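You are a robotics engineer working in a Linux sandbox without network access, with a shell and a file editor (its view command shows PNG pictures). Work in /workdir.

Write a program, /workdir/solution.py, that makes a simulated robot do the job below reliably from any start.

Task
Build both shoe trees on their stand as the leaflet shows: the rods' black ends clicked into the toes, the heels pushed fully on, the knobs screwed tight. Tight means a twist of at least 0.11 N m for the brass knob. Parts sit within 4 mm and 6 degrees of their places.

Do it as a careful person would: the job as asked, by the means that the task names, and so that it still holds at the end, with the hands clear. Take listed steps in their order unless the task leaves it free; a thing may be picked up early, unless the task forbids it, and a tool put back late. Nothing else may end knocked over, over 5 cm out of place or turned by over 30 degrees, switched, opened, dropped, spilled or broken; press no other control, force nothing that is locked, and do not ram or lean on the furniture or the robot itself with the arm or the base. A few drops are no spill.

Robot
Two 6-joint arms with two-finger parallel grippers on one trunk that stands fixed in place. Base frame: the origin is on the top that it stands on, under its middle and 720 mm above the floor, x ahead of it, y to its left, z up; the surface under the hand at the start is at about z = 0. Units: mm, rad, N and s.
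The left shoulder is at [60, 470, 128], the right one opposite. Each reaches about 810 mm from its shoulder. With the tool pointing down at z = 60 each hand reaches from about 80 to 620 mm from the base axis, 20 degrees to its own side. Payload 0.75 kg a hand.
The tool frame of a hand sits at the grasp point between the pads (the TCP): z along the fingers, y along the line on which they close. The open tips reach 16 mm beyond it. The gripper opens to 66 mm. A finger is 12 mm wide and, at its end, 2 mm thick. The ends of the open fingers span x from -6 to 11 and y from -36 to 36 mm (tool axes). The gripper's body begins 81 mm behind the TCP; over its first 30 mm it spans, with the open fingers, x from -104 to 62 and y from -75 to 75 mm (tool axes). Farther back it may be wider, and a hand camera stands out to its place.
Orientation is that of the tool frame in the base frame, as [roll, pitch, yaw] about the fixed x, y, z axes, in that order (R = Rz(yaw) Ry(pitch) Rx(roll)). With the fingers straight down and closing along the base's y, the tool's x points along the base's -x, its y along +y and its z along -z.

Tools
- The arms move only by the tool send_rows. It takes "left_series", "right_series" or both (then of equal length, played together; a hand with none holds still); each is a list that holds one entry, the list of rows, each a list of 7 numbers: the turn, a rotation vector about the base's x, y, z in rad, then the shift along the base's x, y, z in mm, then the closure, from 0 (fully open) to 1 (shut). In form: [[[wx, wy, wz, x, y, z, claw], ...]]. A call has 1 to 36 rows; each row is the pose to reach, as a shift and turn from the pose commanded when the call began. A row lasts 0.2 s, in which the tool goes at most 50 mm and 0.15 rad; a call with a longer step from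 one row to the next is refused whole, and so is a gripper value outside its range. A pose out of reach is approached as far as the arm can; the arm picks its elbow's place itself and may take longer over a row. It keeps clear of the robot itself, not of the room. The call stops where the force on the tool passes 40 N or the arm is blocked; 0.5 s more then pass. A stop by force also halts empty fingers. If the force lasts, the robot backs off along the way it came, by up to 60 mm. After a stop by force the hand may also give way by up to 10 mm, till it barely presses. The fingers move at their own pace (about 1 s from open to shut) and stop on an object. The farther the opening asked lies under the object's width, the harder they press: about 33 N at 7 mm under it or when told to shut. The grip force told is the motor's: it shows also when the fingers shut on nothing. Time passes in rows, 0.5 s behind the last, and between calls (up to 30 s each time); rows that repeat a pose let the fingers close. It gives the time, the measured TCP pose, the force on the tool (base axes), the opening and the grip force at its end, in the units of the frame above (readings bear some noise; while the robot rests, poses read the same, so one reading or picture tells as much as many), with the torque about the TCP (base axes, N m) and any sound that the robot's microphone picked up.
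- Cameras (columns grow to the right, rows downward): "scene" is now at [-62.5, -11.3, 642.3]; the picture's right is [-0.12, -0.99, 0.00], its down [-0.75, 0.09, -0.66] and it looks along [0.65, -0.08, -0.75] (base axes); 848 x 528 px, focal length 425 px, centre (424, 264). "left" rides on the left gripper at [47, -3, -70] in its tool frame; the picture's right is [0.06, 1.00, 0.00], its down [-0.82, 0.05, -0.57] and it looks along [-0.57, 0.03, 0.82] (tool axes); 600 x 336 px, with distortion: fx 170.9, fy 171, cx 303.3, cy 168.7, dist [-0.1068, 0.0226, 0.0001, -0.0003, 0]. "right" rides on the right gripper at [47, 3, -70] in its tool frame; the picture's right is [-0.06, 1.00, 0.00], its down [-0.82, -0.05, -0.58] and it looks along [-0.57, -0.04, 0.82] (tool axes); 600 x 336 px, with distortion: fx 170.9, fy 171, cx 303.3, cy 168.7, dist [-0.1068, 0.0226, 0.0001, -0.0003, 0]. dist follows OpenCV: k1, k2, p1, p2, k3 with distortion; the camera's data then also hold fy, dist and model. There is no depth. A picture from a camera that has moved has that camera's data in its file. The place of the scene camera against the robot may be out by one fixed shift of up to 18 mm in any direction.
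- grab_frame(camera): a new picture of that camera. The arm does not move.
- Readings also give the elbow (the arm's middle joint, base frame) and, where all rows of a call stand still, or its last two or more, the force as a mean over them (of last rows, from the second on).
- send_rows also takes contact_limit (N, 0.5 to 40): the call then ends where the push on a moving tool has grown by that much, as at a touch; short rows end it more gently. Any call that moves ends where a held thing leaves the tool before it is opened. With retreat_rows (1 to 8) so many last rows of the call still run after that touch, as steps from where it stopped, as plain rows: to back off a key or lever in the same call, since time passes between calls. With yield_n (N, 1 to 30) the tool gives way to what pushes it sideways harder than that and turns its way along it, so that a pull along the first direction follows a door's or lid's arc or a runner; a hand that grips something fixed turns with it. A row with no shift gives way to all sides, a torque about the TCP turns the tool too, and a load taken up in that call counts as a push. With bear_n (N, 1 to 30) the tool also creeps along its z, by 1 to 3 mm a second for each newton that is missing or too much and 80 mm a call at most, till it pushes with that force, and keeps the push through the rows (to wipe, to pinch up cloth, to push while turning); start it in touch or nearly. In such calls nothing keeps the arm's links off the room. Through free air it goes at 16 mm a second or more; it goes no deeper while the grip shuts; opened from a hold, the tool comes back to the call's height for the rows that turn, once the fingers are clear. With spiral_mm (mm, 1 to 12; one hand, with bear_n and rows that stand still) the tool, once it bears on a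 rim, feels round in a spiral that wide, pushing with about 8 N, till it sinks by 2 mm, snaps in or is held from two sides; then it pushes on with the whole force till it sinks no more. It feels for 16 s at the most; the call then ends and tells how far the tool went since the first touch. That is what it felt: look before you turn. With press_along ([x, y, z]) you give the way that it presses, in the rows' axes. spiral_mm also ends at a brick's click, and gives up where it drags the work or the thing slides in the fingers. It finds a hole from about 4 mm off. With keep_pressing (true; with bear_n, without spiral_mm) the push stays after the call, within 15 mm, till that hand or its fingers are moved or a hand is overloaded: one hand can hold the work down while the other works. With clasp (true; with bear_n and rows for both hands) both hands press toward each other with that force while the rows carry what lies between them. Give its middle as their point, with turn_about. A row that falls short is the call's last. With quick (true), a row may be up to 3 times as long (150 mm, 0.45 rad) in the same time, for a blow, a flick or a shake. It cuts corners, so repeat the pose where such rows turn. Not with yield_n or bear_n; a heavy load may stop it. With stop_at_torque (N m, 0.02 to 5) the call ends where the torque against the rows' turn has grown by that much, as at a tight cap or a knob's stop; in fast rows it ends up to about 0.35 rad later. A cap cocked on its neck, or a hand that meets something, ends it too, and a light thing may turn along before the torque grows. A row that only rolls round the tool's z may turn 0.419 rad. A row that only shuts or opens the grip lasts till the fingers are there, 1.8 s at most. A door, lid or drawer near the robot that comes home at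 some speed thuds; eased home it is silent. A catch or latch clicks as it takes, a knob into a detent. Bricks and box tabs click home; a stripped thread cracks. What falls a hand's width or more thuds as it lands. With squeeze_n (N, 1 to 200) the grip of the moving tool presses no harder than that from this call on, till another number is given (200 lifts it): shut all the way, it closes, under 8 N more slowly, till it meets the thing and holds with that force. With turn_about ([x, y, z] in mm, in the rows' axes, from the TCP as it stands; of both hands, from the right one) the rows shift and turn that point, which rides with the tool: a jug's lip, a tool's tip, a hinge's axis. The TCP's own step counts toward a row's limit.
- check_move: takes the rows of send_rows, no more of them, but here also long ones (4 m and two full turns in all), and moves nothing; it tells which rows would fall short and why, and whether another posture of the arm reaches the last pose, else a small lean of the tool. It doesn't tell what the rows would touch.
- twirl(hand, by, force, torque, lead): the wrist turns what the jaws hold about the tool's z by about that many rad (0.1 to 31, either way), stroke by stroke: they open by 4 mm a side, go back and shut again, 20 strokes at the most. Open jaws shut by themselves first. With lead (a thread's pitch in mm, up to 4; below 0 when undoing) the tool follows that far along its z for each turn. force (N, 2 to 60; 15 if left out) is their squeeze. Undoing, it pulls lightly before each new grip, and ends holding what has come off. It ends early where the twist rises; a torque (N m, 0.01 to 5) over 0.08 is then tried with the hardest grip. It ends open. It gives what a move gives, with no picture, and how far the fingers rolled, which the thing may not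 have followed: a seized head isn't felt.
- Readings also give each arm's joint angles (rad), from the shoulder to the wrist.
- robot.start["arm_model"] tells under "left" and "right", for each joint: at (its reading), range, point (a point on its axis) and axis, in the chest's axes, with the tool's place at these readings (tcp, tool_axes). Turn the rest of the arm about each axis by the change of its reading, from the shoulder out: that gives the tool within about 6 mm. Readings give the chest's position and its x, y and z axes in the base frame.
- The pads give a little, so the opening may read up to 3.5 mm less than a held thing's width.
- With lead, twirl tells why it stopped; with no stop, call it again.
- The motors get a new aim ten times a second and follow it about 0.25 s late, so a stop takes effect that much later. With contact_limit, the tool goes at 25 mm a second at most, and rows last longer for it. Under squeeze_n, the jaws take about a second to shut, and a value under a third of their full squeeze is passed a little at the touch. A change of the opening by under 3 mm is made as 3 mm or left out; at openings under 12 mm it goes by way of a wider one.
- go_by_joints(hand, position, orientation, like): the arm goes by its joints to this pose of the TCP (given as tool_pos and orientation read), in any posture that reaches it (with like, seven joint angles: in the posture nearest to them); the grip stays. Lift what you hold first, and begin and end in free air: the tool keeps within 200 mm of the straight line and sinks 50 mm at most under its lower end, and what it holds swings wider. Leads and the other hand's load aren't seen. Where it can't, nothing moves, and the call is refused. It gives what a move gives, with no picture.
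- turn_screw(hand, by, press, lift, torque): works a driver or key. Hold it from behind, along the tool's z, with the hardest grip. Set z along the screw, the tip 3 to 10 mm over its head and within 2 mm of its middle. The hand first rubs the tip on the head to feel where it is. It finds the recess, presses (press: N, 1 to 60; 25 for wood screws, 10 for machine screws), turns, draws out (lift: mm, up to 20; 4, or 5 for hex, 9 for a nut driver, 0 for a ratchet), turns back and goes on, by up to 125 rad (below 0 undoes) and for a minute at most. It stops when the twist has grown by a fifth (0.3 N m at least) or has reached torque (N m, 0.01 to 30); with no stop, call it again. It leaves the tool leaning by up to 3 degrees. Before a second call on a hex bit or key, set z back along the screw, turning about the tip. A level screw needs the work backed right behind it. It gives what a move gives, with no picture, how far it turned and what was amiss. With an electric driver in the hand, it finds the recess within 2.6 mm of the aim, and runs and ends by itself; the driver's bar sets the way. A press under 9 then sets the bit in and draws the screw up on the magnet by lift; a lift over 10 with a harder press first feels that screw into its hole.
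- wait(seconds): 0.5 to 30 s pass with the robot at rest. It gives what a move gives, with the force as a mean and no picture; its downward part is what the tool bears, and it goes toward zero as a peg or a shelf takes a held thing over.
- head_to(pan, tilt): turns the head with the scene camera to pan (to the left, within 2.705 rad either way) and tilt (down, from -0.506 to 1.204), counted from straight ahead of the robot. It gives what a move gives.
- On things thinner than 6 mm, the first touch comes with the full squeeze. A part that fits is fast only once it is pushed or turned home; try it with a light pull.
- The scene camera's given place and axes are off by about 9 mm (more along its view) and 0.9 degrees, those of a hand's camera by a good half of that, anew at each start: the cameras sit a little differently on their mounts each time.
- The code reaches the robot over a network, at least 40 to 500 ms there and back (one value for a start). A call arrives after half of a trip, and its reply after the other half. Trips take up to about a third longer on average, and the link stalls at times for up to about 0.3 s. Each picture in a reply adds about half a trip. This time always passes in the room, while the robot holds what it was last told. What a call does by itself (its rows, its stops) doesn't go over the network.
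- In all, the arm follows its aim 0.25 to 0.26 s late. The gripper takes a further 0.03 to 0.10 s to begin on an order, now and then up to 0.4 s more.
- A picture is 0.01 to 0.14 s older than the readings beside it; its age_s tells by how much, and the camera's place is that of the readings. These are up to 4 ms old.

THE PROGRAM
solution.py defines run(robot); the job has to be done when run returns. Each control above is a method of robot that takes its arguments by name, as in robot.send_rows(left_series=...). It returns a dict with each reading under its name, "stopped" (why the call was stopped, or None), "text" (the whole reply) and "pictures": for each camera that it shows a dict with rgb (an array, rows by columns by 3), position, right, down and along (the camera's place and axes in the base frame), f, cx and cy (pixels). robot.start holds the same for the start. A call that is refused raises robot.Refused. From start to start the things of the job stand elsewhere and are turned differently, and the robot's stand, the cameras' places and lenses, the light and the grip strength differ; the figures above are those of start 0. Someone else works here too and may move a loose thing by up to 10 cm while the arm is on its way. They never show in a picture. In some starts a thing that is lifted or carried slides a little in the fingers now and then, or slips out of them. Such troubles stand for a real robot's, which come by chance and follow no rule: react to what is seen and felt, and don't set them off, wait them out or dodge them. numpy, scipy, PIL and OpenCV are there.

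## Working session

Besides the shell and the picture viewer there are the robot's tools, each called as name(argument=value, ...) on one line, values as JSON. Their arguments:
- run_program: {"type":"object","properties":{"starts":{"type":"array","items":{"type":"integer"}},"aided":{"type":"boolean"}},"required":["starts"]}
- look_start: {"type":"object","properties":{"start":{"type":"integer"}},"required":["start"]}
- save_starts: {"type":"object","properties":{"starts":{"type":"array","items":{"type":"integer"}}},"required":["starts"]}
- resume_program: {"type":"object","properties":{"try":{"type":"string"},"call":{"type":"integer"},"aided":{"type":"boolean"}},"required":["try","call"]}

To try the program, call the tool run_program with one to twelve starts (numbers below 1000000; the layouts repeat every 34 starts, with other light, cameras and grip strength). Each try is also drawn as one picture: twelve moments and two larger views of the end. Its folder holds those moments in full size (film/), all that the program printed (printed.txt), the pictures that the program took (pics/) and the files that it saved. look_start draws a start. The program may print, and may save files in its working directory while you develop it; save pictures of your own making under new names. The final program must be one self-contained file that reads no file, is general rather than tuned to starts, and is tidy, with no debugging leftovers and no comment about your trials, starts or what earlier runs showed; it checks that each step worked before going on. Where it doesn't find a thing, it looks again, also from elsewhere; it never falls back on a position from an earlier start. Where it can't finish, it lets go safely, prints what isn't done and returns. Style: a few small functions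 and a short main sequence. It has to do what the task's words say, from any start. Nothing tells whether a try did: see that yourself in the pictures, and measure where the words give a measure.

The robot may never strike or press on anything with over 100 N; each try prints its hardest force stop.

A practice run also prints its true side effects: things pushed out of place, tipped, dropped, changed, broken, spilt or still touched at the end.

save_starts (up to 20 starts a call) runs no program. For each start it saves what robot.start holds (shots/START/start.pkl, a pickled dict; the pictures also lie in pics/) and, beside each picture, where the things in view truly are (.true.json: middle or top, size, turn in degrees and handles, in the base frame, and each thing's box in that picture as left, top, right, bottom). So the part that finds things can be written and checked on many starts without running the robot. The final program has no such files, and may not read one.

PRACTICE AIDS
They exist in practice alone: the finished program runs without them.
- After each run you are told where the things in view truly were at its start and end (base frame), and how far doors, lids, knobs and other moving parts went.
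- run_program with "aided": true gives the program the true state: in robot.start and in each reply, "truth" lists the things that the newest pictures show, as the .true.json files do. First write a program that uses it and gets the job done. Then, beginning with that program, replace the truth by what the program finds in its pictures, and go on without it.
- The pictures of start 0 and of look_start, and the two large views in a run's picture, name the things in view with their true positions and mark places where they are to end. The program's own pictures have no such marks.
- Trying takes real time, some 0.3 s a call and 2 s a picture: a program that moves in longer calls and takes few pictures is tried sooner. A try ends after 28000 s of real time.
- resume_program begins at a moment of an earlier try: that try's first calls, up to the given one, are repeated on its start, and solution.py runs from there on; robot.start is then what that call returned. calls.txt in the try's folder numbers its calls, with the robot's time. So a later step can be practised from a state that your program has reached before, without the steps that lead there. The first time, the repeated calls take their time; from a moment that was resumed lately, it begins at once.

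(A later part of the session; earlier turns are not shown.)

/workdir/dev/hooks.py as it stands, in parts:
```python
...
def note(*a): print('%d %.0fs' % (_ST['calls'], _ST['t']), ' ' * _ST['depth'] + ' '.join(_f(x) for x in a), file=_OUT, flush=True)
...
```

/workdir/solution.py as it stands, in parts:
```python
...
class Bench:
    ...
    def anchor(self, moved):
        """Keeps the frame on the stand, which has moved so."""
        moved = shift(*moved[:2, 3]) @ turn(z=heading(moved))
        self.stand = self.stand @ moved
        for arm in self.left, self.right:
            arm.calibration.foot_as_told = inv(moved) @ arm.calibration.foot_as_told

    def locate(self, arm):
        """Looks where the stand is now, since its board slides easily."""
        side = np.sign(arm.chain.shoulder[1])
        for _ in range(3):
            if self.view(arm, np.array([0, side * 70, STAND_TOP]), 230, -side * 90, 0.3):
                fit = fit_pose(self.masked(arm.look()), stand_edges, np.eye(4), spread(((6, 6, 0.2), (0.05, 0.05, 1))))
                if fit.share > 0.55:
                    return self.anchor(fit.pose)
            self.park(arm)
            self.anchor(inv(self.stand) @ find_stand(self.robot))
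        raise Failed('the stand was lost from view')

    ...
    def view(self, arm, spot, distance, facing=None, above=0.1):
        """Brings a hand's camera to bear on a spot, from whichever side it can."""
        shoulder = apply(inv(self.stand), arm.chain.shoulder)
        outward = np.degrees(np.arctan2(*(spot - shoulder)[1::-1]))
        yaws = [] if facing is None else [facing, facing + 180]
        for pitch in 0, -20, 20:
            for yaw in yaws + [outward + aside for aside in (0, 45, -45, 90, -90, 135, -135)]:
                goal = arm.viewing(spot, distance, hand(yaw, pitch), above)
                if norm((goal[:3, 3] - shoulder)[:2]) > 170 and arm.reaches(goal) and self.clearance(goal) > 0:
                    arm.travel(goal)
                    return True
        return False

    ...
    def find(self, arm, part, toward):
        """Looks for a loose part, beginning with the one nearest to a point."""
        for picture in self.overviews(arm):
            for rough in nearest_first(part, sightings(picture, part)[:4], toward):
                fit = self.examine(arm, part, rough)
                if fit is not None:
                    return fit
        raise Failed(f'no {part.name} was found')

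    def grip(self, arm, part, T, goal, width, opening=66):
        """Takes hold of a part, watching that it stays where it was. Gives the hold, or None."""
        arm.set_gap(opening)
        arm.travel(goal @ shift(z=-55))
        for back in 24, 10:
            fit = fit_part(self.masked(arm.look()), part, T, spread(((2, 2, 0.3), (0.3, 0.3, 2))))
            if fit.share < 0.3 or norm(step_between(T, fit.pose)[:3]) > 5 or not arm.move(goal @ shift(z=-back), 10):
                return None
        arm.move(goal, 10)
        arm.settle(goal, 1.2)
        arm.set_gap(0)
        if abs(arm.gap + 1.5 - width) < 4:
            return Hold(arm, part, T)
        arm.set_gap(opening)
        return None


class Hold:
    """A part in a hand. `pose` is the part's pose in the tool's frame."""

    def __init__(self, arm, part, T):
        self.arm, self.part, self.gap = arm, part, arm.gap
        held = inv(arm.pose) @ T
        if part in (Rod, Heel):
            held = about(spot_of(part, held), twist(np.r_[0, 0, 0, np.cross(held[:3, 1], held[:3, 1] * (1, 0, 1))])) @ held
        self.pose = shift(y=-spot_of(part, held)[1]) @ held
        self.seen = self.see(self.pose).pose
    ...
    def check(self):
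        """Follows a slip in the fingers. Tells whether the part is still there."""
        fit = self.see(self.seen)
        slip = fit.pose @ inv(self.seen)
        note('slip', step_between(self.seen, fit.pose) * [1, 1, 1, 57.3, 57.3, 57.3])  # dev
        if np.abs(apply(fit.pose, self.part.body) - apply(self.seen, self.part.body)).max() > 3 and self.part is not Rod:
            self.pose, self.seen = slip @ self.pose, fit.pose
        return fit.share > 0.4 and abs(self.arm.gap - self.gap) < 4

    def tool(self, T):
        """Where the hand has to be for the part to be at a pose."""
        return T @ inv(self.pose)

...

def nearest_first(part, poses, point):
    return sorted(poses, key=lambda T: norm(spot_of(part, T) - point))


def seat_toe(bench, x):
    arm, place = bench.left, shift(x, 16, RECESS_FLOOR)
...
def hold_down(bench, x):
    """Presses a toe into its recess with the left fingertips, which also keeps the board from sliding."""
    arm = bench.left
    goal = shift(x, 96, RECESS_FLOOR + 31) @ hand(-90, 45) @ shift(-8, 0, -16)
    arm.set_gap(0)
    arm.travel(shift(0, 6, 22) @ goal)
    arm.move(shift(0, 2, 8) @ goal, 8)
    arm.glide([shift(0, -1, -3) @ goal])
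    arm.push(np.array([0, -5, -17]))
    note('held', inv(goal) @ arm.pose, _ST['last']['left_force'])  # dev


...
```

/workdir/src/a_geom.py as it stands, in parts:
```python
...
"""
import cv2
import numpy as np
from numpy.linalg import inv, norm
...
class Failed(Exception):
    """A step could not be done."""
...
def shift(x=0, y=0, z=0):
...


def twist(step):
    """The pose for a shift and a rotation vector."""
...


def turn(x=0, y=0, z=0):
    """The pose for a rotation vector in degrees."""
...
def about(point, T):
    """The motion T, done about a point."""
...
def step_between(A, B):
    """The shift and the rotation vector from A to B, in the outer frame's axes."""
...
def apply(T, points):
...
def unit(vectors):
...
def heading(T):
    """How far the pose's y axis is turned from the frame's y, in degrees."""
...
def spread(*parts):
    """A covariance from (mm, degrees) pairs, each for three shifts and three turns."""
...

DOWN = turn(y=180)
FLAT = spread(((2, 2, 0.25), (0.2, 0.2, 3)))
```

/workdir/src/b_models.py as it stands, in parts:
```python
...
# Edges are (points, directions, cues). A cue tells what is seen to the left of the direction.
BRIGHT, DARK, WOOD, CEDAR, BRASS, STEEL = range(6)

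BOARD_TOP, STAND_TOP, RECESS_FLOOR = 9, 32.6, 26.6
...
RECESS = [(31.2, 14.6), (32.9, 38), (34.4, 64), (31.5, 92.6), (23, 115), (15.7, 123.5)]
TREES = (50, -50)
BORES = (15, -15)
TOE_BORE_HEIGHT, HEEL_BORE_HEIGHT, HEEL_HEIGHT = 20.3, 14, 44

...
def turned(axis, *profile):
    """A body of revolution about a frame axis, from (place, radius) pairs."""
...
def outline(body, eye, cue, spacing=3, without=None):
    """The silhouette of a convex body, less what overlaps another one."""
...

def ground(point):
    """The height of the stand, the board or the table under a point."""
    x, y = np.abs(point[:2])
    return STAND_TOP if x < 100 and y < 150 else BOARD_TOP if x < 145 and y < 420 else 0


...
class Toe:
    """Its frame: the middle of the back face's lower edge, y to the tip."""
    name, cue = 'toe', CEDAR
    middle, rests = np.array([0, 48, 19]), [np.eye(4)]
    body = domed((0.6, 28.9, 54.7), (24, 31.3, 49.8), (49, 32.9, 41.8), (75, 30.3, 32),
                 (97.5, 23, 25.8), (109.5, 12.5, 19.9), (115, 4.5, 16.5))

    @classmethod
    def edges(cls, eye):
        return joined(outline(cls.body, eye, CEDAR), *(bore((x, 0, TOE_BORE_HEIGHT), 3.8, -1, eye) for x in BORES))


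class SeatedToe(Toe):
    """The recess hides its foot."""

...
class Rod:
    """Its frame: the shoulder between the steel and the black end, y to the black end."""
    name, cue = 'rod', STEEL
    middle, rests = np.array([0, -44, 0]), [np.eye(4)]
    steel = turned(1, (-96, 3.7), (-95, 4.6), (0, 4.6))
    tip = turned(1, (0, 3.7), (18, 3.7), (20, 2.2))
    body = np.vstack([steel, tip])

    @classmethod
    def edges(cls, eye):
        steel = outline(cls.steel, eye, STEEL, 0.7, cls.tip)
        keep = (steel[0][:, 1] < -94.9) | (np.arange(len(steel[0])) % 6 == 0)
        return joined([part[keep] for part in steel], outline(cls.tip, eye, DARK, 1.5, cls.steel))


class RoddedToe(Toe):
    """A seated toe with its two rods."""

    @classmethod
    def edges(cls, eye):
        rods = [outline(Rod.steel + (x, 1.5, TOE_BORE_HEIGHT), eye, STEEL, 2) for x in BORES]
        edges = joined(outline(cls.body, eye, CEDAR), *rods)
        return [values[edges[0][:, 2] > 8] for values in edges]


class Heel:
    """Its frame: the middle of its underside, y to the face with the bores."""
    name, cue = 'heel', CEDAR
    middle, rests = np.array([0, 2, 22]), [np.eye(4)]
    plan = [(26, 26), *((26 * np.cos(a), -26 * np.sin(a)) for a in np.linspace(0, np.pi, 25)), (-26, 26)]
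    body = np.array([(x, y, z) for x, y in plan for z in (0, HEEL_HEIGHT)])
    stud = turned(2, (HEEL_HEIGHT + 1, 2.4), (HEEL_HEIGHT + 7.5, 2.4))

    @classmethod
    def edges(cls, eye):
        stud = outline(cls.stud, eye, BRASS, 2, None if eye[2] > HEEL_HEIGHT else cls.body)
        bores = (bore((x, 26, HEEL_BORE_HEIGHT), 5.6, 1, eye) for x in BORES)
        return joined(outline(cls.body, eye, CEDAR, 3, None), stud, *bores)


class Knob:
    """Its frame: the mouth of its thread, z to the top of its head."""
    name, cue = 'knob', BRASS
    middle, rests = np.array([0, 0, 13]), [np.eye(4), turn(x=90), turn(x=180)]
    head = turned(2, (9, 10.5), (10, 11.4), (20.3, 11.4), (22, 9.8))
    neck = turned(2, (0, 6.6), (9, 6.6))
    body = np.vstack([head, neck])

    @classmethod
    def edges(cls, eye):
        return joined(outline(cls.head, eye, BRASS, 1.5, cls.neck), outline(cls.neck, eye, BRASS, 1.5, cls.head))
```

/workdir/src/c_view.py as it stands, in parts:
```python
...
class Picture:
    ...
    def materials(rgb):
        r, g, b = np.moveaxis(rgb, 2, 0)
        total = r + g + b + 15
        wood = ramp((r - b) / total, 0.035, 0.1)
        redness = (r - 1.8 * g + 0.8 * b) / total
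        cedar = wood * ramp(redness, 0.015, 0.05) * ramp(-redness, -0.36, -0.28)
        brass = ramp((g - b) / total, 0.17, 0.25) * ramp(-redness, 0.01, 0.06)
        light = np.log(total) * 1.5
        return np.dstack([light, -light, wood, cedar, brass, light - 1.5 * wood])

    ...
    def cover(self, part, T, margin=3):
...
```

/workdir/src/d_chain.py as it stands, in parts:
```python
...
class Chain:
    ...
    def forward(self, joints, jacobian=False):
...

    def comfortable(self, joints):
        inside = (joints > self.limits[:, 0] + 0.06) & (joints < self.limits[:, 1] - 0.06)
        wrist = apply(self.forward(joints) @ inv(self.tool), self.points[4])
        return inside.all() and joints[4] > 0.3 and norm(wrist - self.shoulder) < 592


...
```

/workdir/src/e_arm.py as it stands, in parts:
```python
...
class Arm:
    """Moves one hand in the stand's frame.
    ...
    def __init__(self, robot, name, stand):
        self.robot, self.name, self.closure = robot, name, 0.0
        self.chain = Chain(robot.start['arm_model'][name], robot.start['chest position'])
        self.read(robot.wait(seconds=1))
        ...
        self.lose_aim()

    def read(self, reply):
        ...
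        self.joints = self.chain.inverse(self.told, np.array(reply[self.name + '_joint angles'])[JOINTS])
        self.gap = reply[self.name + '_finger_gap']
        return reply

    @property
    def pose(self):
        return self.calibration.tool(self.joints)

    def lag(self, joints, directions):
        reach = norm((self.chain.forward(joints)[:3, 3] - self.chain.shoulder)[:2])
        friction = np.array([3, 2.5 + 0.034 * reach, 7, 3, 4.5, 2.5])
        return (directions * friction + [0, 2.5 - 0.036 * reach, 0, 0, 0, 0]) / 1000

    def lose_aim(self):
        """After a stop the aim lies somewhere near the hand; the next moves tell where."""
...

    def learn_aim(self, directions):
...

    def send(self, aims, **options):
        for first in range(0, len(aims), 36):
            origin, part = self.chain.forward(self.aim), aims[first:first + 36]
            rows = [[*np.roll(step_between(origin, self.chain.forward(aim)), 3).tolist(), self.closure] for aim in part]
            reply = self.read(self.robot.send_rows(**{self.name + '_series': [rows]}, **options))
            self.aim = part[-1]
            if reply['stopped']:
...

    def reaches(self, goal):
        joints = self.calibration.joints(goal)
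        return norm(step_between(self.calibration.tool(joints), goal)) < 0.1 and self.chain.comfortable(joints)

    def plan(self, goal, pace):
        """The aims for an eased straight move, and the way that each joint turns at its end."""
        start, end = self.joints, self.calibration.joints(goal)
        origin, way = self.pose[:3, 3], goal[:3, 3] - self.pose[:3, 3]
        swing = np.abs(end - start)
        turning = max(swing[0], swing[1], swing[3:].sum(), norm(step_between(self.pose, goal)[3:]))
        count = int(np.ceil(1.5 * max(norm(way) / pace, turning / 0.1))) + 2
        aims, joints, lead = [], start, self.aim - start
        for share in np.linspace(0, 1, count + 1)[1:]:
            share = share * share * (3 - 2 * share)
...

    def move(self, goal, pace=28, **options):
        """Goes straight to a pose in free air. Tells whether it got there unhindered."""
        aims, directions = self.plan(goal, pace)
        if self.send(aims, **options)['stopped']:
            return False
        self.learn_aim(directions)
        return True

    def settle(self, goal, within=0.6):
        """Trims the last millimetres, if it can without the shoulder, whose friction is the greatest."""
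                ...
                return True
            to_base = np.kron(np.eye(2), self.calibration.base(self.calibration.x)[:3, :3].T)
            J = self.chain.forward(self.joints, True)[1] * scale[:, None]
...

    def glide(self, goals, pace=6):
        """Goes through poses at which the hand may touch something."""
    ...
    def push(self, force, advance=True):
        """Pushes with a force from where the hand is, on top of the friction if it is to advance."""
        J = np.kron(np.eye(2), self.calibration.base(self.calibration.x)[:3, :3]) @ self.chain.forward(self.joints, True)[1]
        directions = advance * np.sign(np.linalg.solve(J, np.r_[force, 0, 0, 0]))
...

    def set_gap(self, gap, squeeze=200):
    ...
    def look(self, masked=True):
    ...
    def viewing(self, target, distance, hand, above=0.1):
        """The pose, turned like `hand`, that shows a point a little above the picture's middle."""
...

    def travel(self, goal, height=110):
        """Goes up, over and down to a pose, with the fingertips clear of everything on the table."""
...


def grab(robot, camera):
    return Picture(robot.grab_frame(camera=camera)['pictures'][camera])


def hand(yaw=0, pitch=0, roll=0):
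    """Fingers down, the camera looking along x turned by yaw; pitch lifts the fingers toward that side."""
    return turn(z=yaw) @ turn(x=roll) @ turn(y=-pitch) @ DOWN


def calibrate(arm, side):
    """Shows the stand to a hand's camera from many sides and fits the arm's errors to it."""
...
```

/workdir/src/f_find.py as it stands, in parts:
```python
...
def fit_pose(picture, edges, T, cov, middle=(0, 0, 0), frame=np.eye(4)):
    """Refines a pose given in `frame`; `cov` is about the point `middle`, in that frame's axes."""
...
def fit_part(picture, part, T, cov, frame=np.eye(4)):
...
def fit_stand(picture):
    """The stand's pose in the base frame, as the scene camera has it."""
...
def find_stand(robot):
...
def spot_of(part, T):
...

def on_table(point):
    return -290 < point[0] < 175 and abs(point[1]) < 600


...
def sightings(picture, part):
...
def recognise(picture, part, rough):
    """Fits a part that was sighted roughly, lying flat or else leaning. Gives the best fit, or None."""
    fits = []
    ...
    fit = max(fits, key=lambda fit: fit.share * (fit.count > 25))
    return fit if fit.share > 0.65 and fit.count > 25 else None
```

View /workdir/v/a.png

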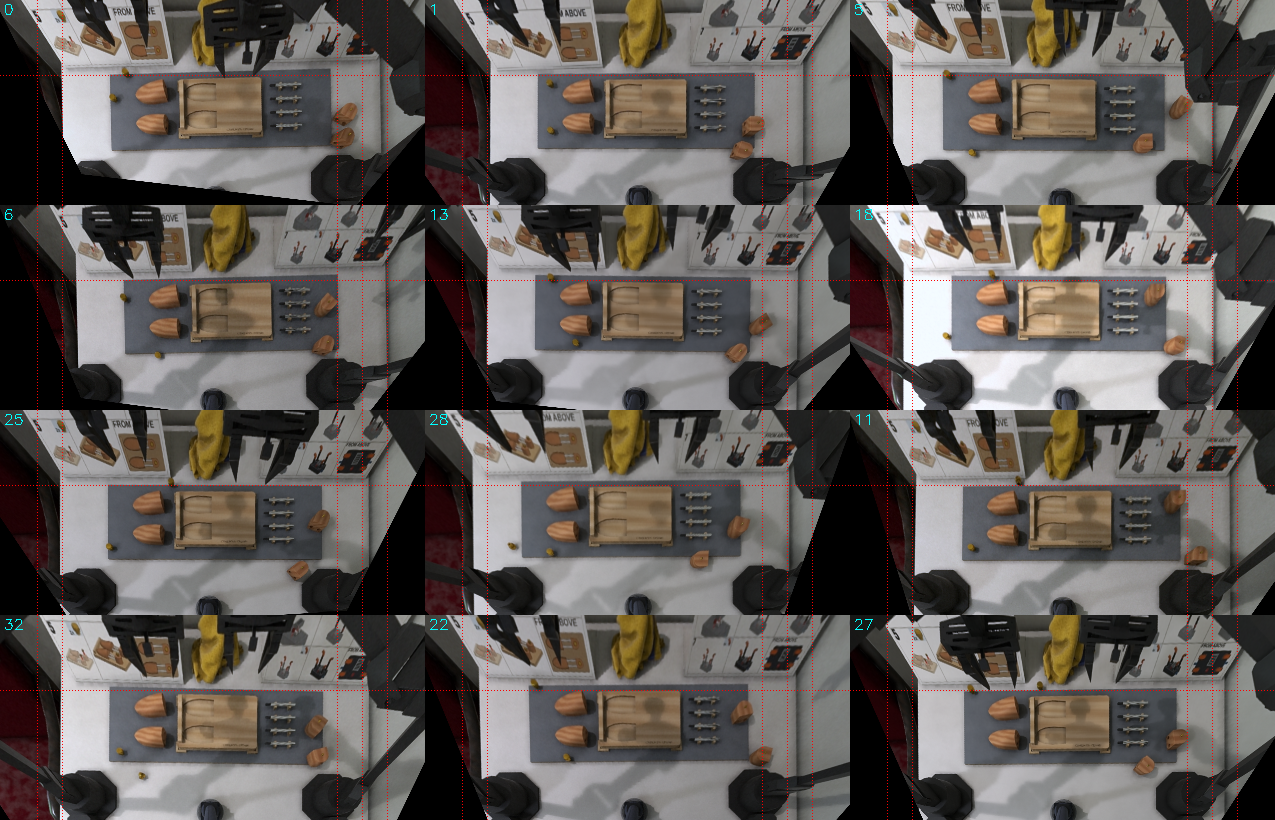

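```bash
cd /workdir
cp -r src dev/src_013
python - <<'E'
import re
def sub(f,a,b,n=1):
    s=open(f).read(); assert a in s,(f,a); open(f,'w').write(s.replace(a,b,n))
sub('src/a_geom.py','''DOWN = turn(y=180)
''','''def hand(yaw=0, pitch=0, roll=0):
    """Fingers down, the camera looking along x turned by yaw; pitch lifts the fingers toward that side."""
    return turn(z=yaw) @ turn(x=roll) @ turn(y=180 - pitch)


''')
sub('src/e_arm.py','''def hand(yaw=0, pitch=0, roll=0):
    """Fingers down, the camera looking along x turned by yaw; pitch lifts the fingers toward that side."""
    return turn(z=yaw) @ turn(x=roll) @ turn(y=-pitch) @ DOWN


''','')
B='src/b_models.py'
sub(B,'BRIGHT, DARK, WOOD, CEDAR, BRASS, STEEL = range(6)','BRIGHT, DARK, WOOD, PLAIN, CEDAR, BRASS, STEEL = range(7)')
sub('src/c_view.py','[light, -light, wood, cedar','[light, -light, wood, -wood, cedar')
sub(B,'''TREES = (50, -50)
''','''WALL = -630
TREES = (50, -50)
''')
sub(B,'TOE_BORE_HEIGHT, HEEL_BORE_HEIGHT, HEEL_HEIGHT = 20.3, 14, 44','''TOE_BORE_HEIGHT, HEEL_BORE_HEIGHT, HEEL_HEIGHT, STUD_TOP = 20.3, 14, 44, 52
TOE_BACK, TOE_TO_HEEL = 16, 99''')
sub(B,'''def ground(point):
    """The height of the stand, the board or the table under a point."""
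    x, y = np.abs(point[:2])
    return STAND_TOP if x < 100 and y < 150 else BOARD_TOP if x < 145 and y < 420 else 0
''','''def ground(points):
    """The height of the stand, the board or the table under points."""
    x, y = np.abs(np.asarray(points).T[:2])
    return np.select([(x < 100) & (y < 150), (x < 145) & (y < 420)], [STAND_TOP, BOARD_TOP], 0)


def outside(points, body):
    """How far points lie outside the box round a body."""
    return np.maximum(np.min(body, 0) - points, points - np.max(body, 0)).max(-1)


def hand_points(gap):
    """Points on the fingers, the camera and the front of the hand, in the tool's frame."""
    sections = (16, -1.3, 8, 2), (5, -5, 10, 8), (-5, -9, 12, 13), (-25, -16, 16, 24)
    fingers = [(x, gap / 2 + y, z) for z, *xs, thickness in sections for x in xs for y in (0, thickness)]
    body = [(x, y, -81) for x in (-104, -62, -20, 20, 62) for y in (20, 75)]
    half = np.array([*fingers, (64, 25, -58), (80, 25, -77), *body])
    return np.vstack([half, half * (1, -1, 1)])
''')
sub(B,'''    middle, rests = np.array([0, 48, 19]), [np.eye(4)]
''','''    middle, rests, width, opening = np.array([0, 48, 19]), [np.eye(4)], 63, 66
    grips = [shift(0, 24, 14) @ hand(-90 * side, pitch * side) @ shift(-3, 0, -16)
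             for side in (1, -1) for pitch in (20, 35, 5, -15)]
''')
sub(B,'''    middle, rests = np.array([0, -44, 0]), [np.eye(4)]
''','''    middle, rests, width, opening = np.array([0, -44, 0]), [np.eye(4)], 10, 28
    grips = [shift(y=-50) @ hand(90, 15) @ shift(-3, 0, depth - 16) for depth in (8, 3.3)]
''')
sub(B,'''    tip = turned(1, (0, 3.7), (18, 3.7), (20, 2.2))
''','''    tip = turned(1, (0, 3.5), (19.5, 3.5), (20, 3))
''')
sub(B,'''

class RoddedToe''','''
    @classmethod
    def tip_edges(cls, eye):
        return outline(cls.tip, eye, PLAIN, 0.8, cls.steel)


class RoddedToe''')
sub(B,'''    middle, rests = np.array([0, 2, 22]), [np.eye(4)]
''','''    middle, rests, width, opening = np.array([0, 2, 22]), [np.eye(4)], 52, 66
    grips = [shift(0, 8 * (yaw % 180 > 0), 22) @ hand(yaw, pitch) @ shift(-3, 0, -16)
             for pitch in sorted(range(-40, 50, 10), key=abs) for yaw in (90, -90, 0, 180)]
''')
sub(B,'''    middle, rests = np.array([0, 0, 13]), [np.eye(4), turn(x=90), turn(x=180)]
''','''    middle, rests, width, opening = np.array([0, 0, 13]), [np.eye(4), turn(x=90), turn(x=180)], 23, 46
    grips = [shift(z=14.5) @ hand(yaw, pitch) @ shift(-3, 0, -12.5)
             for pitch in sorted(range(-170, 190, 10), key=abs) for yaw in range(0, 360, 30)]
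    screwing_grips = [shift(z=4) @ hand(yaw) @ shift(-0.5, 0, -16) for yaw in range(0, 360, 30)]
''')
D='src/d_chain.py'
sub(D,'''    def comfortable(self, joints):''','''    def elbow(self, joints):
        return apply(self.forward(np.r_[joints[:2], self.zero[2:]]) @ inv(self.tool), self.points[2])

    def comfortable(self, joints):''')
A='src/e_arm.py'
sub(A,'''        self.robot, self.name, self.closure = robot, name, 0.0
''','''        self.robot, self.name, self.closure, self.hold, self.snaps = robot, name, 0.0, None, 0
''')
sub(A,'''        self.gap = reply[self.name + '_finger_gap']
''','''        self.gap = reply[self.name + '_finger_gap']
        self.snaps += 'snap' in reply['text']
''')
sub(A,'''    def lag(self, joints, directions):''','''    @property
    def base(self):
        return self.calibration.base(self.calibration.x)

    def outward(self, point):
        """The level vector from the shoulder to a point."""
        return (point - apply(self.base, self.chain.shoulder))[:2]

    def lag(self, joints, directions):''')
sub(A,'''    def send(self, aims, **options):
        for first in range(0, len(aims), 36):
            origin, part = self.chain.forward(self.aim), aims[first:first + 36]
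            rows = [[*np.roll(step_between(origin, self.chain.forward(aim)), 3).tolist(), self.closure] for aim in part]
            reply = self.read(self.robot.send_rows(**{self.name + '_series': [rows]}, **options))
''','''    def series(self, aims):
        steps = [step_between(self.chain.forward(self.aim), self.chain.forward(aim)) for aim in aims]
        return {self.name + '_series': [[[*np.roll(step, 3).tolist(), self.closure] for step in steps]]}

    def send(self, aims, **options):
        for first in range(0, len(aims), 36):
            part = aims[first:first + 36]
            reply = self.read(self.robot.send_rows(**self.series(part), **options))
''')
sub(A,'''    def reaches(self, goal):
        joints = self.calibration.joints(goal)
        return norm(step_between(self.calibration.tool(joints), goal)) < 0.1 and self.chain.comfortable(joints)
''','''    def reaches(self, goal):
        """Tells whether the arm takes a pose at ease, with the back of its elbow clear of the wall."""
        joints = self.calibration.joints(goal)
        elbow = apply(self.base, self.chain.elbow(joints))[:2] - 57 * unit(self.outward(goal[:3, 3]))
        exact = norm(step_between(self.calibration.tool(joints), goal)) < 0.1
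        return exact and self.chain.comfortable(joints) and elbow[1] > WALL + 55

    def allows(self, goals):
        """Asks the robot whether the hand can go through these poses without meeting it."""
        stops = [self.joints, *map(self.calibration.joints, goals)]
        path = [joints for a, b in zip(stops, stops[1:]) for joints in np.linspace(a, b, 5)[1:]]
        return 'short' not in self.robot.check_move(**self.series(path))['text']
''')
sub(A,'''    def move(self, goal, pace=28, **options):
        """Goes straight to a pose in free air. Tells whether it got there unhindered."""
        aims, directions = self.plan(goal, pace)
        if self.send(aims, **options)['stopped']:
            return False
        self.learn_aim(directions)
        return True
''','''    def move(self, goal, pace=28):
        """Goes straight to a pose in free air."""
        aims, directions = self.plan(goal, pace)
        stopped = self.send(aims)['stopped']
        if stopped or norm(step_between(self.pose, goal) * [1, 1, 1, 200, 200, 200]) > 30:
            self.lose_aim()
            raise Failed(f'the {self.name} hand was stopped on its way')
        self.learn_aim(directions)
''')
sub(A,"np.kron(np.eye(2), self.calibration.base(self.calibration.x)[:3, :3].T)","np.kron(np.eye(2), self.base[:3, :3].T)")
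sub(A,"np.kron(np.eye(2), self.calibration.base(self.calibration.x)[:3, :3])","np.kron(np.eye(2), self.base[:3, :3])")
s=open(A).read(); a=s.index('    def travel('); b=s.index('def grab(')
open(A,'w').write(s[:a]+'''    def over(self, T, height, radius=0):
        """The pose raised to a height, and moved in or out till it is in reach and that far from the shoulder."""
        T, way = shift(z=max(0, height - T[2, 3])) @ T, self.outward(T[:3, 3])
        for step in np.arange(max(0, radius - norm(way)), 200, 10) * np.sign(350 - norm(way)):
            if self.reaches(shift(*step * unit(way)) @ T):
                return shift(*step * unit(way)) @ T
        return T

    def route(self, goal, height=125):
        """Poses that lead up, over and down to a goal, with any wide turn made away from the shoulder."""
        here = self.pose
        radius = 250 if norm(step_between(here, goal)[3:]) > 0.3 else 0
        stops = [here]
        for T in (self.over(here, height), self.over(here, height, radius),
                  self.over(goal, height, radius), self.over(goal, height)):
            if min(np.abs(T - other).max() for other in (stops[-1], goal)) > 12:
                stops.append(T)
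        return stops[1:] + [goal]

    def travel(self, goal, height=125):
        for stop in self.route(goal, height):
            self.move(stop)


'''+s[b:])
E
cat > src/g_bench.py <<'E'


# ---------------------------------------------------------------- the bench

class Bench:
    """The two arms, calibrated to the stand, and what is known of the parts."""

    def __init__(self, robot):
        self.robot, self.stand, self.placed, self.loose = robot, find_stand(robot), {}, []
        self.arms = self.left, self.right = Arm(robot, 'left', self.stand), Arm(robot, 'right', self.stand)
        self.pressed = None

    def park(self, arm):
        x, y, _ = arm.chain.shoulder
        arm.travel(inv(self.stand) @ shift(x + 200, 0.6 * y, 290) @ hand(-np.sign(y) * 40))

    def masked(self, picture):
        for (part, *_), T in self.placed.items():
            picture.cover(part, T)
        return picture

    def anchor(self, moved):
        """Keeps the frame on the stand, which has moved so."""
        moved = shift(*moved[:2, 3]) @ turn(z=heading(moved))
        self.stand = self.stand @ moved
        for arm in self.arms:
            arm.calibration.foot_as_told = inv(moved) @ arm.calibration.foot_as_told

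    def locate(self, arm):
        """Looks where the stand is now, since its board slides easily."""
        side = np.sign(arm.chain.shoulder[1])
        for _ in range(3):
            if self.view(arm, np.array([0, side * 70, STAND_TOP]), 230, -side * 90, 0.3):
                fit = fit_pose(self.masked(arm.look()), stand_edges, np.eye(4), spread(((6, 6, 0.2), (0.05, 0.05, 1))))
                if fit.share > 0.55:
                    return self.anchor(fit.pose)
            self.park(arm)
            self.anchor(inv(self.stand) @ find_stand(self.robot))
        raise Failed('the stand was lost from view')

    def clearance(self, tool, gap):
        """How far a hand keeps from the room, the robot's foot and the parts. Its tips may come near the ground."""
        own = hand_points(gap)
        points = apply(tool, own)
        gaps = [158 + 0.45 * points[:, 2] - points[:, 0], points[:, 1] - WALL - 20,
                (points[:, 2] - ground(points)) * np.where(own[:, 2] > 0, 30, 1),
                outside(points, [(-90, 132, 0), (90, 147, 48)]),
                outside(apply(self.stand, points), [(-60, -50, 0), (65, 50, 90)])]
        things = [(part, T) for (part, *_), T in self.placed.items()] + self.loose
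        return np.min(gaps + [outside(apply(inv(T), points), part.body) for part, T in things])

    def view(self, arm, spot, distance, facing=None, above=0.1):
        """Brings a hand's camera to bear on a spot, from whichever side it can."""
        outward = np.degrees(np.arctan2(*arm.outward(spot)[::-1]))
        yaws = [] if facing is None else [facing, facing + 180]
        for pitch in 0, -20, 20, -40:
            for yaw in yaws + [outward + aside for aside in (0, 45, -45, 90, -90, 135, -135)]:
                goal = arm.viewing(spot, distance, hand(yaw, pitch), above)
                if (norm(arm.outward(goal[:3, 3])) > 170 and arm.reaches(goal)
                        and self.clearance(goal, arm.gap) > 10 and arm.allows(arm.route(goal))):
                    arm.travel(goal)
                    return True
        return False

    def overviews(self, arms):
        """Pictures of the table: from the head, then from the hands."""
        for arm in arms * 2:
            picture = grab(self.robot, 'scene')
            stand = fit_stand(picture)
            picture.pose = inv(self.stand if stand is None else stand) @ picture.pose
            yield self.masked(picture)
            for x, y in (-130, 200), (50, 200), (50, 420), (-130, 420), (-130, 0), (30, 0):
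                if self.view(self.use(arm, arms), np.array([x, np.sign(arm.chain.shoulder[1]) * y, 0]), 330):
                    yield self.masked(arm.look())
            self.park(arm)

    def use(self, arm, arms):
        """Gets the other arm out of the way of this one."""
        for other in arms:
            if other is not arm and other.pose[2, 3] < 280:
                self.park(other)
        return arm

    def examine(self, arm, part, rough):
        """Looks closely at a part that was sighted and gives its pose, or None."""
        for _ in range(3):
            spot = spot_of(part, rough)
            if not self.view(arm, spot, *((175, heading(rough), 0.5) if part is Rod else (190,))):
                break
            picture = self.masked(arm.look())
            near = nearest_first(part, sightings(picture, part), spot)
            if not near or norm(spot_of(part, near[0]) - spot) > 140:
                break
            rough = near[0]
            if norm(spot_of(part, rough) - spot) < 25:
                T = recognise(picture, part, rough)
                if T is not None:
                    picture.cover(part, T, 6)
                    self.loose = [(kind, other) for kind in (Heel, Knob) for other in sightings(picture, kind)]
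                return T
        return None

    def find(self, arms, part, toward):
        """Looks for a loose part, the nearest to a point first. Gives the arm that is at it, and its pose."""
        self.loose = []
        for picture in self.overviews(arms):
            for rough in nearest_first(part, sightings(picture, part)[:4], toward):
                arm = min(arms, key=lambda arm: norm(arm.outward(spot_of(part, rough) - (0, 50, 0))))
                T = self.examine(self.use(arm, arms), part, rough)
                if T is not None:
                    return arm, T
        raise Failed(f'no {part.name} was found')

    def room(self, arm, goal, gap):
        """The clearance of a hand that comes in to a pose, fingers first."""
        way = goal, goal @ shift(z=-55)
        upright = goal[2, 2] < -0.6 and abs(goal[2, 1]) < 0.45
        return min(self.clearance(G, gap) for G in way) if upright and all(map(arm.reaches, way)) else -np.inf

    def choose(self, arm, part, T, grips, places):
        """The first of the places, with the first of the grips, for which the hand has room at both ends."""
        rooms = [self.room(arm, T @ grip, part.opening) for grip in grips]
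        for needed in 8, 3, -3:
            fitting = [grip for grip, room in zip(grips, rooms) if room > needed]
            for place in places:
                for grip in list(fitting):
                    if self.room(arm, place @ grip, part.opening) > needed:
                        nearer = shift(*-6 * unit(arm.outward(T[:3, 3])), -4) @ T @ grip
                        if arm.allows([*arm.route(T @ grip @ shift(z=-55)), nearer]):
                            return grip, place
                        fitting = [other for other in fitting if other is not grip]
        raise Failed(f'there is no room to take the {part.name}')

    def take(self, arm, part, T, grip):
        """Takes hold of a part, watching that it stays where it was."""
        arm.set_gap(part.opening)
        arm.travel(T @ grip @ shift(z=-55))
        for back in 24, 10:
            fit = fit_part(self.masked(arm.look()), part, T, spread(((3, 3, 0.3), (0.3, 0.3, 2))))
            if fit.share < 0.3 or norm(step_between(T, fit.pose)[:3]) > 7:
                raise Failed(f'the {part.name} is no longer where it was')
            if part in (Heel, Knob):
                T = shift(*step_between(T, fit.pose)[:2]) @ T
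            arm.move(T @ grip @ shift(z=-back), 10)
        arm.move(T @ grip, 10)
        arm.settle(T @ grip, 1.2)
        arm.set_gap(0)
        if abs(arm.gap + 1.5 - part.width) > 4:
            arm.set_gap(part.opening)
            raise Failed(f'the {part.name} was missed')
        arm.hold = Hold(arm, part, T)
        return arm.hold

    def press(self, x):
        """Presses a toe into its recess with the left fingertips, which also keeps the board from sliding."""
        arm = self.left
        if self.pressed != x:
            self.let_up()
            goal = shift(x, TOE_BACK + 80, RECESS_FLOOR + 31) @ hand(-90, 45) @ shift(-8, 0, -16)
            arm.set_gap(0)
            arm.travel(shift(0, 6, 22) @ goal, 110)
            arm.move(shift(0, 2, 8) @ goal, 8)
            self.pressed = x
            arm.glide([shift(0, -1, -3) @ goal])
            arm.push(np.array([0, -5, -17]))

    def let_up(self):
        if self.pressed is not None:
            self.pressed = None
            self.left.push(np.zeros(3))
            self.left.move(shift(0, 10, 55) @ self.left.pose)

    def clear(self):
        """Puts back what the hands hold and takes them away."""
        for arm in self.arms[::-1]:
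            for action in (arm.hold.put_back,) if arm.hold else (), self.let_up:
                pass


class Hold:
    """A part in a hand. `pose` is the part's pose in the tool's frame."""

    def __init__(self, arm, part, T):
        self.arm, self.part, self.gap, self.origin = arm, part, arm.gap, T
        held = inv(arm.pose) @ T
        across = np.abs(held[1, :2]).argmax()
        squared = np.cross(held[:3, across], (0, np.sign(held[1, across]), 0))
        if part in (Rod, Heel):
            held = about(spot_of(part, held), twist(np.r_[0, 0, 0, squared])) @ held
        self.pose = shift(y=-apply(held, part.body.min(0) / 2 + part.body.max(0) / 2)[1]) @ held
        self.seen = None if part is Rod else self.see(self.pose).pose

    @property
    def where(self):
        return self.arm.pose @ self.pose

    def tool(self, T):
        """Where the hand has to be for the part to be at a pose."""
        return T @ inv(self.pose)

    def see(self, guess):
        picture = self.arm.look()
        return fit_part(picture, self.part, guess, spread(((3, 0.5, 3), (0.7, 4, 0.7))), picture.tool)

    def feel(self):
        if abs(self.arm.gap - self.gap) > 4:
            raise Failed(f'the {self.part.name} slipped out of the fingers')

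    def follow(self):
        """Follows a slip in the fingers."""
        self.feel()
        fit = self.see(self.seen)
        if np.abs(apply(fit.pose, self.part.body) - apply(self.seen, self.part.body)).max() > 3:
            self.pose, self.seen = fit.pose @ inv(self.seen) @ self.pose, fit.pose

    def follow_tip(self, picture, pivots):
        """Finds how far a rod has pivoted between the fingers, from where its tip is seen."""
        self.feel()
        pinch = np.array([0, -50, 0])
        guesses = [self.pose @ about(pinch, turn(x=pivot)) for pivot in pivots]
        cov = spread((0.3, (0.1, 2, 0.7)))
        fits = [fit_pose(picture, Rod.tip_edges, guess, cov, pinch, picture.tool) for guess in guesses]
        fit = max(fits, key=lambda fit: fit.count)
        note('tip', fit, apply(inv(self.pose) @ fit.pose, (0, 20, 0)) - (0, 20, 0))  # dev
        if fit.share > 0.5:
            self.pose = fit.pose

    def carry(self, T, level):
        """Takes the part to a pose, with its underside passing at a level."""
        below = self.arm.pose[2, 3] - apply(self.where, self.part.body)[:, 2].min()
        self.arm.travel(self.tool(T), level + below)

    def put_down(self, T, level):
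        self.carry(shift(z=35) @ T, level)
        if self.seen is not None:
            self.follow()
        self.arm.move(self.tool(shift(z=10) @ T), 10)
        self.arm.glide([self.tool(shift(z=-1) @ T)])
        self.arm.push(np.array([0, 0, -2]))
        note('put down', self.where)  # dev
        self.release()

    def release(self):
        self.arm.push(np.zeros(3))
        self.arm.set_gap(min(self.part.opening, 2 * self.part.width))
        self.arm.hold = None
        self.arm.move(self.arm.pose @ shift(z=-50))
E
python - <<'E'
s=open('/workdir/src/g_bench.py').read()
a=s.index('    def clear(self):'); b=s.index('class Hold:')
s=s[:a]+'''    def clear(self):
        """Puts back what the hands hold and takes them away."""
        for arm in self.right, self.left:
            for attempt in range(3):
                with suppress(Failed, self.robot.Refused):
                    hold = arm.hold
                    if hold and abs(arm.gap - hold.gap) < 4 and hold.origin is not None and attempt == 0:
                        hold.put_down(hold.origin, 75)
                    elif hold:
                        hold.release()
                    if arm is self.left:
                        self.let_up()
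                    self.park(arm)
                    break


'''+s[b:]
open('/workdir/src/g_bench.py','w').write(s)
s=open('/workdir/src/a_geom.py').read().replace('import cv2\n','from contextlib import suppress\n\nimport cv2\n',1); open('/workdir/src/a_geom.py','w').write(s)
s=open('/workdir/src/f_find.py').read()
s=s.replace("Gives the best fit, or None.","Gives its pose, or None.").replace("    return fit if fit.share > 0.65 and fit.count > 25 else None","    note('best', fit)  # dev\n    return fit.pose if fit.share > 0.65 and fit.count > 25 else None")
s=s.replace('''def on_table(point):''','''def nearest_first(part, poses, point):
    return sorted(poses, key=lambda T: norm(spot_of(part, T) - point))


def on_table(point):''')
open('/workdir/src/f_find.py','w').write(s)
E
```

```text
(no output)
```

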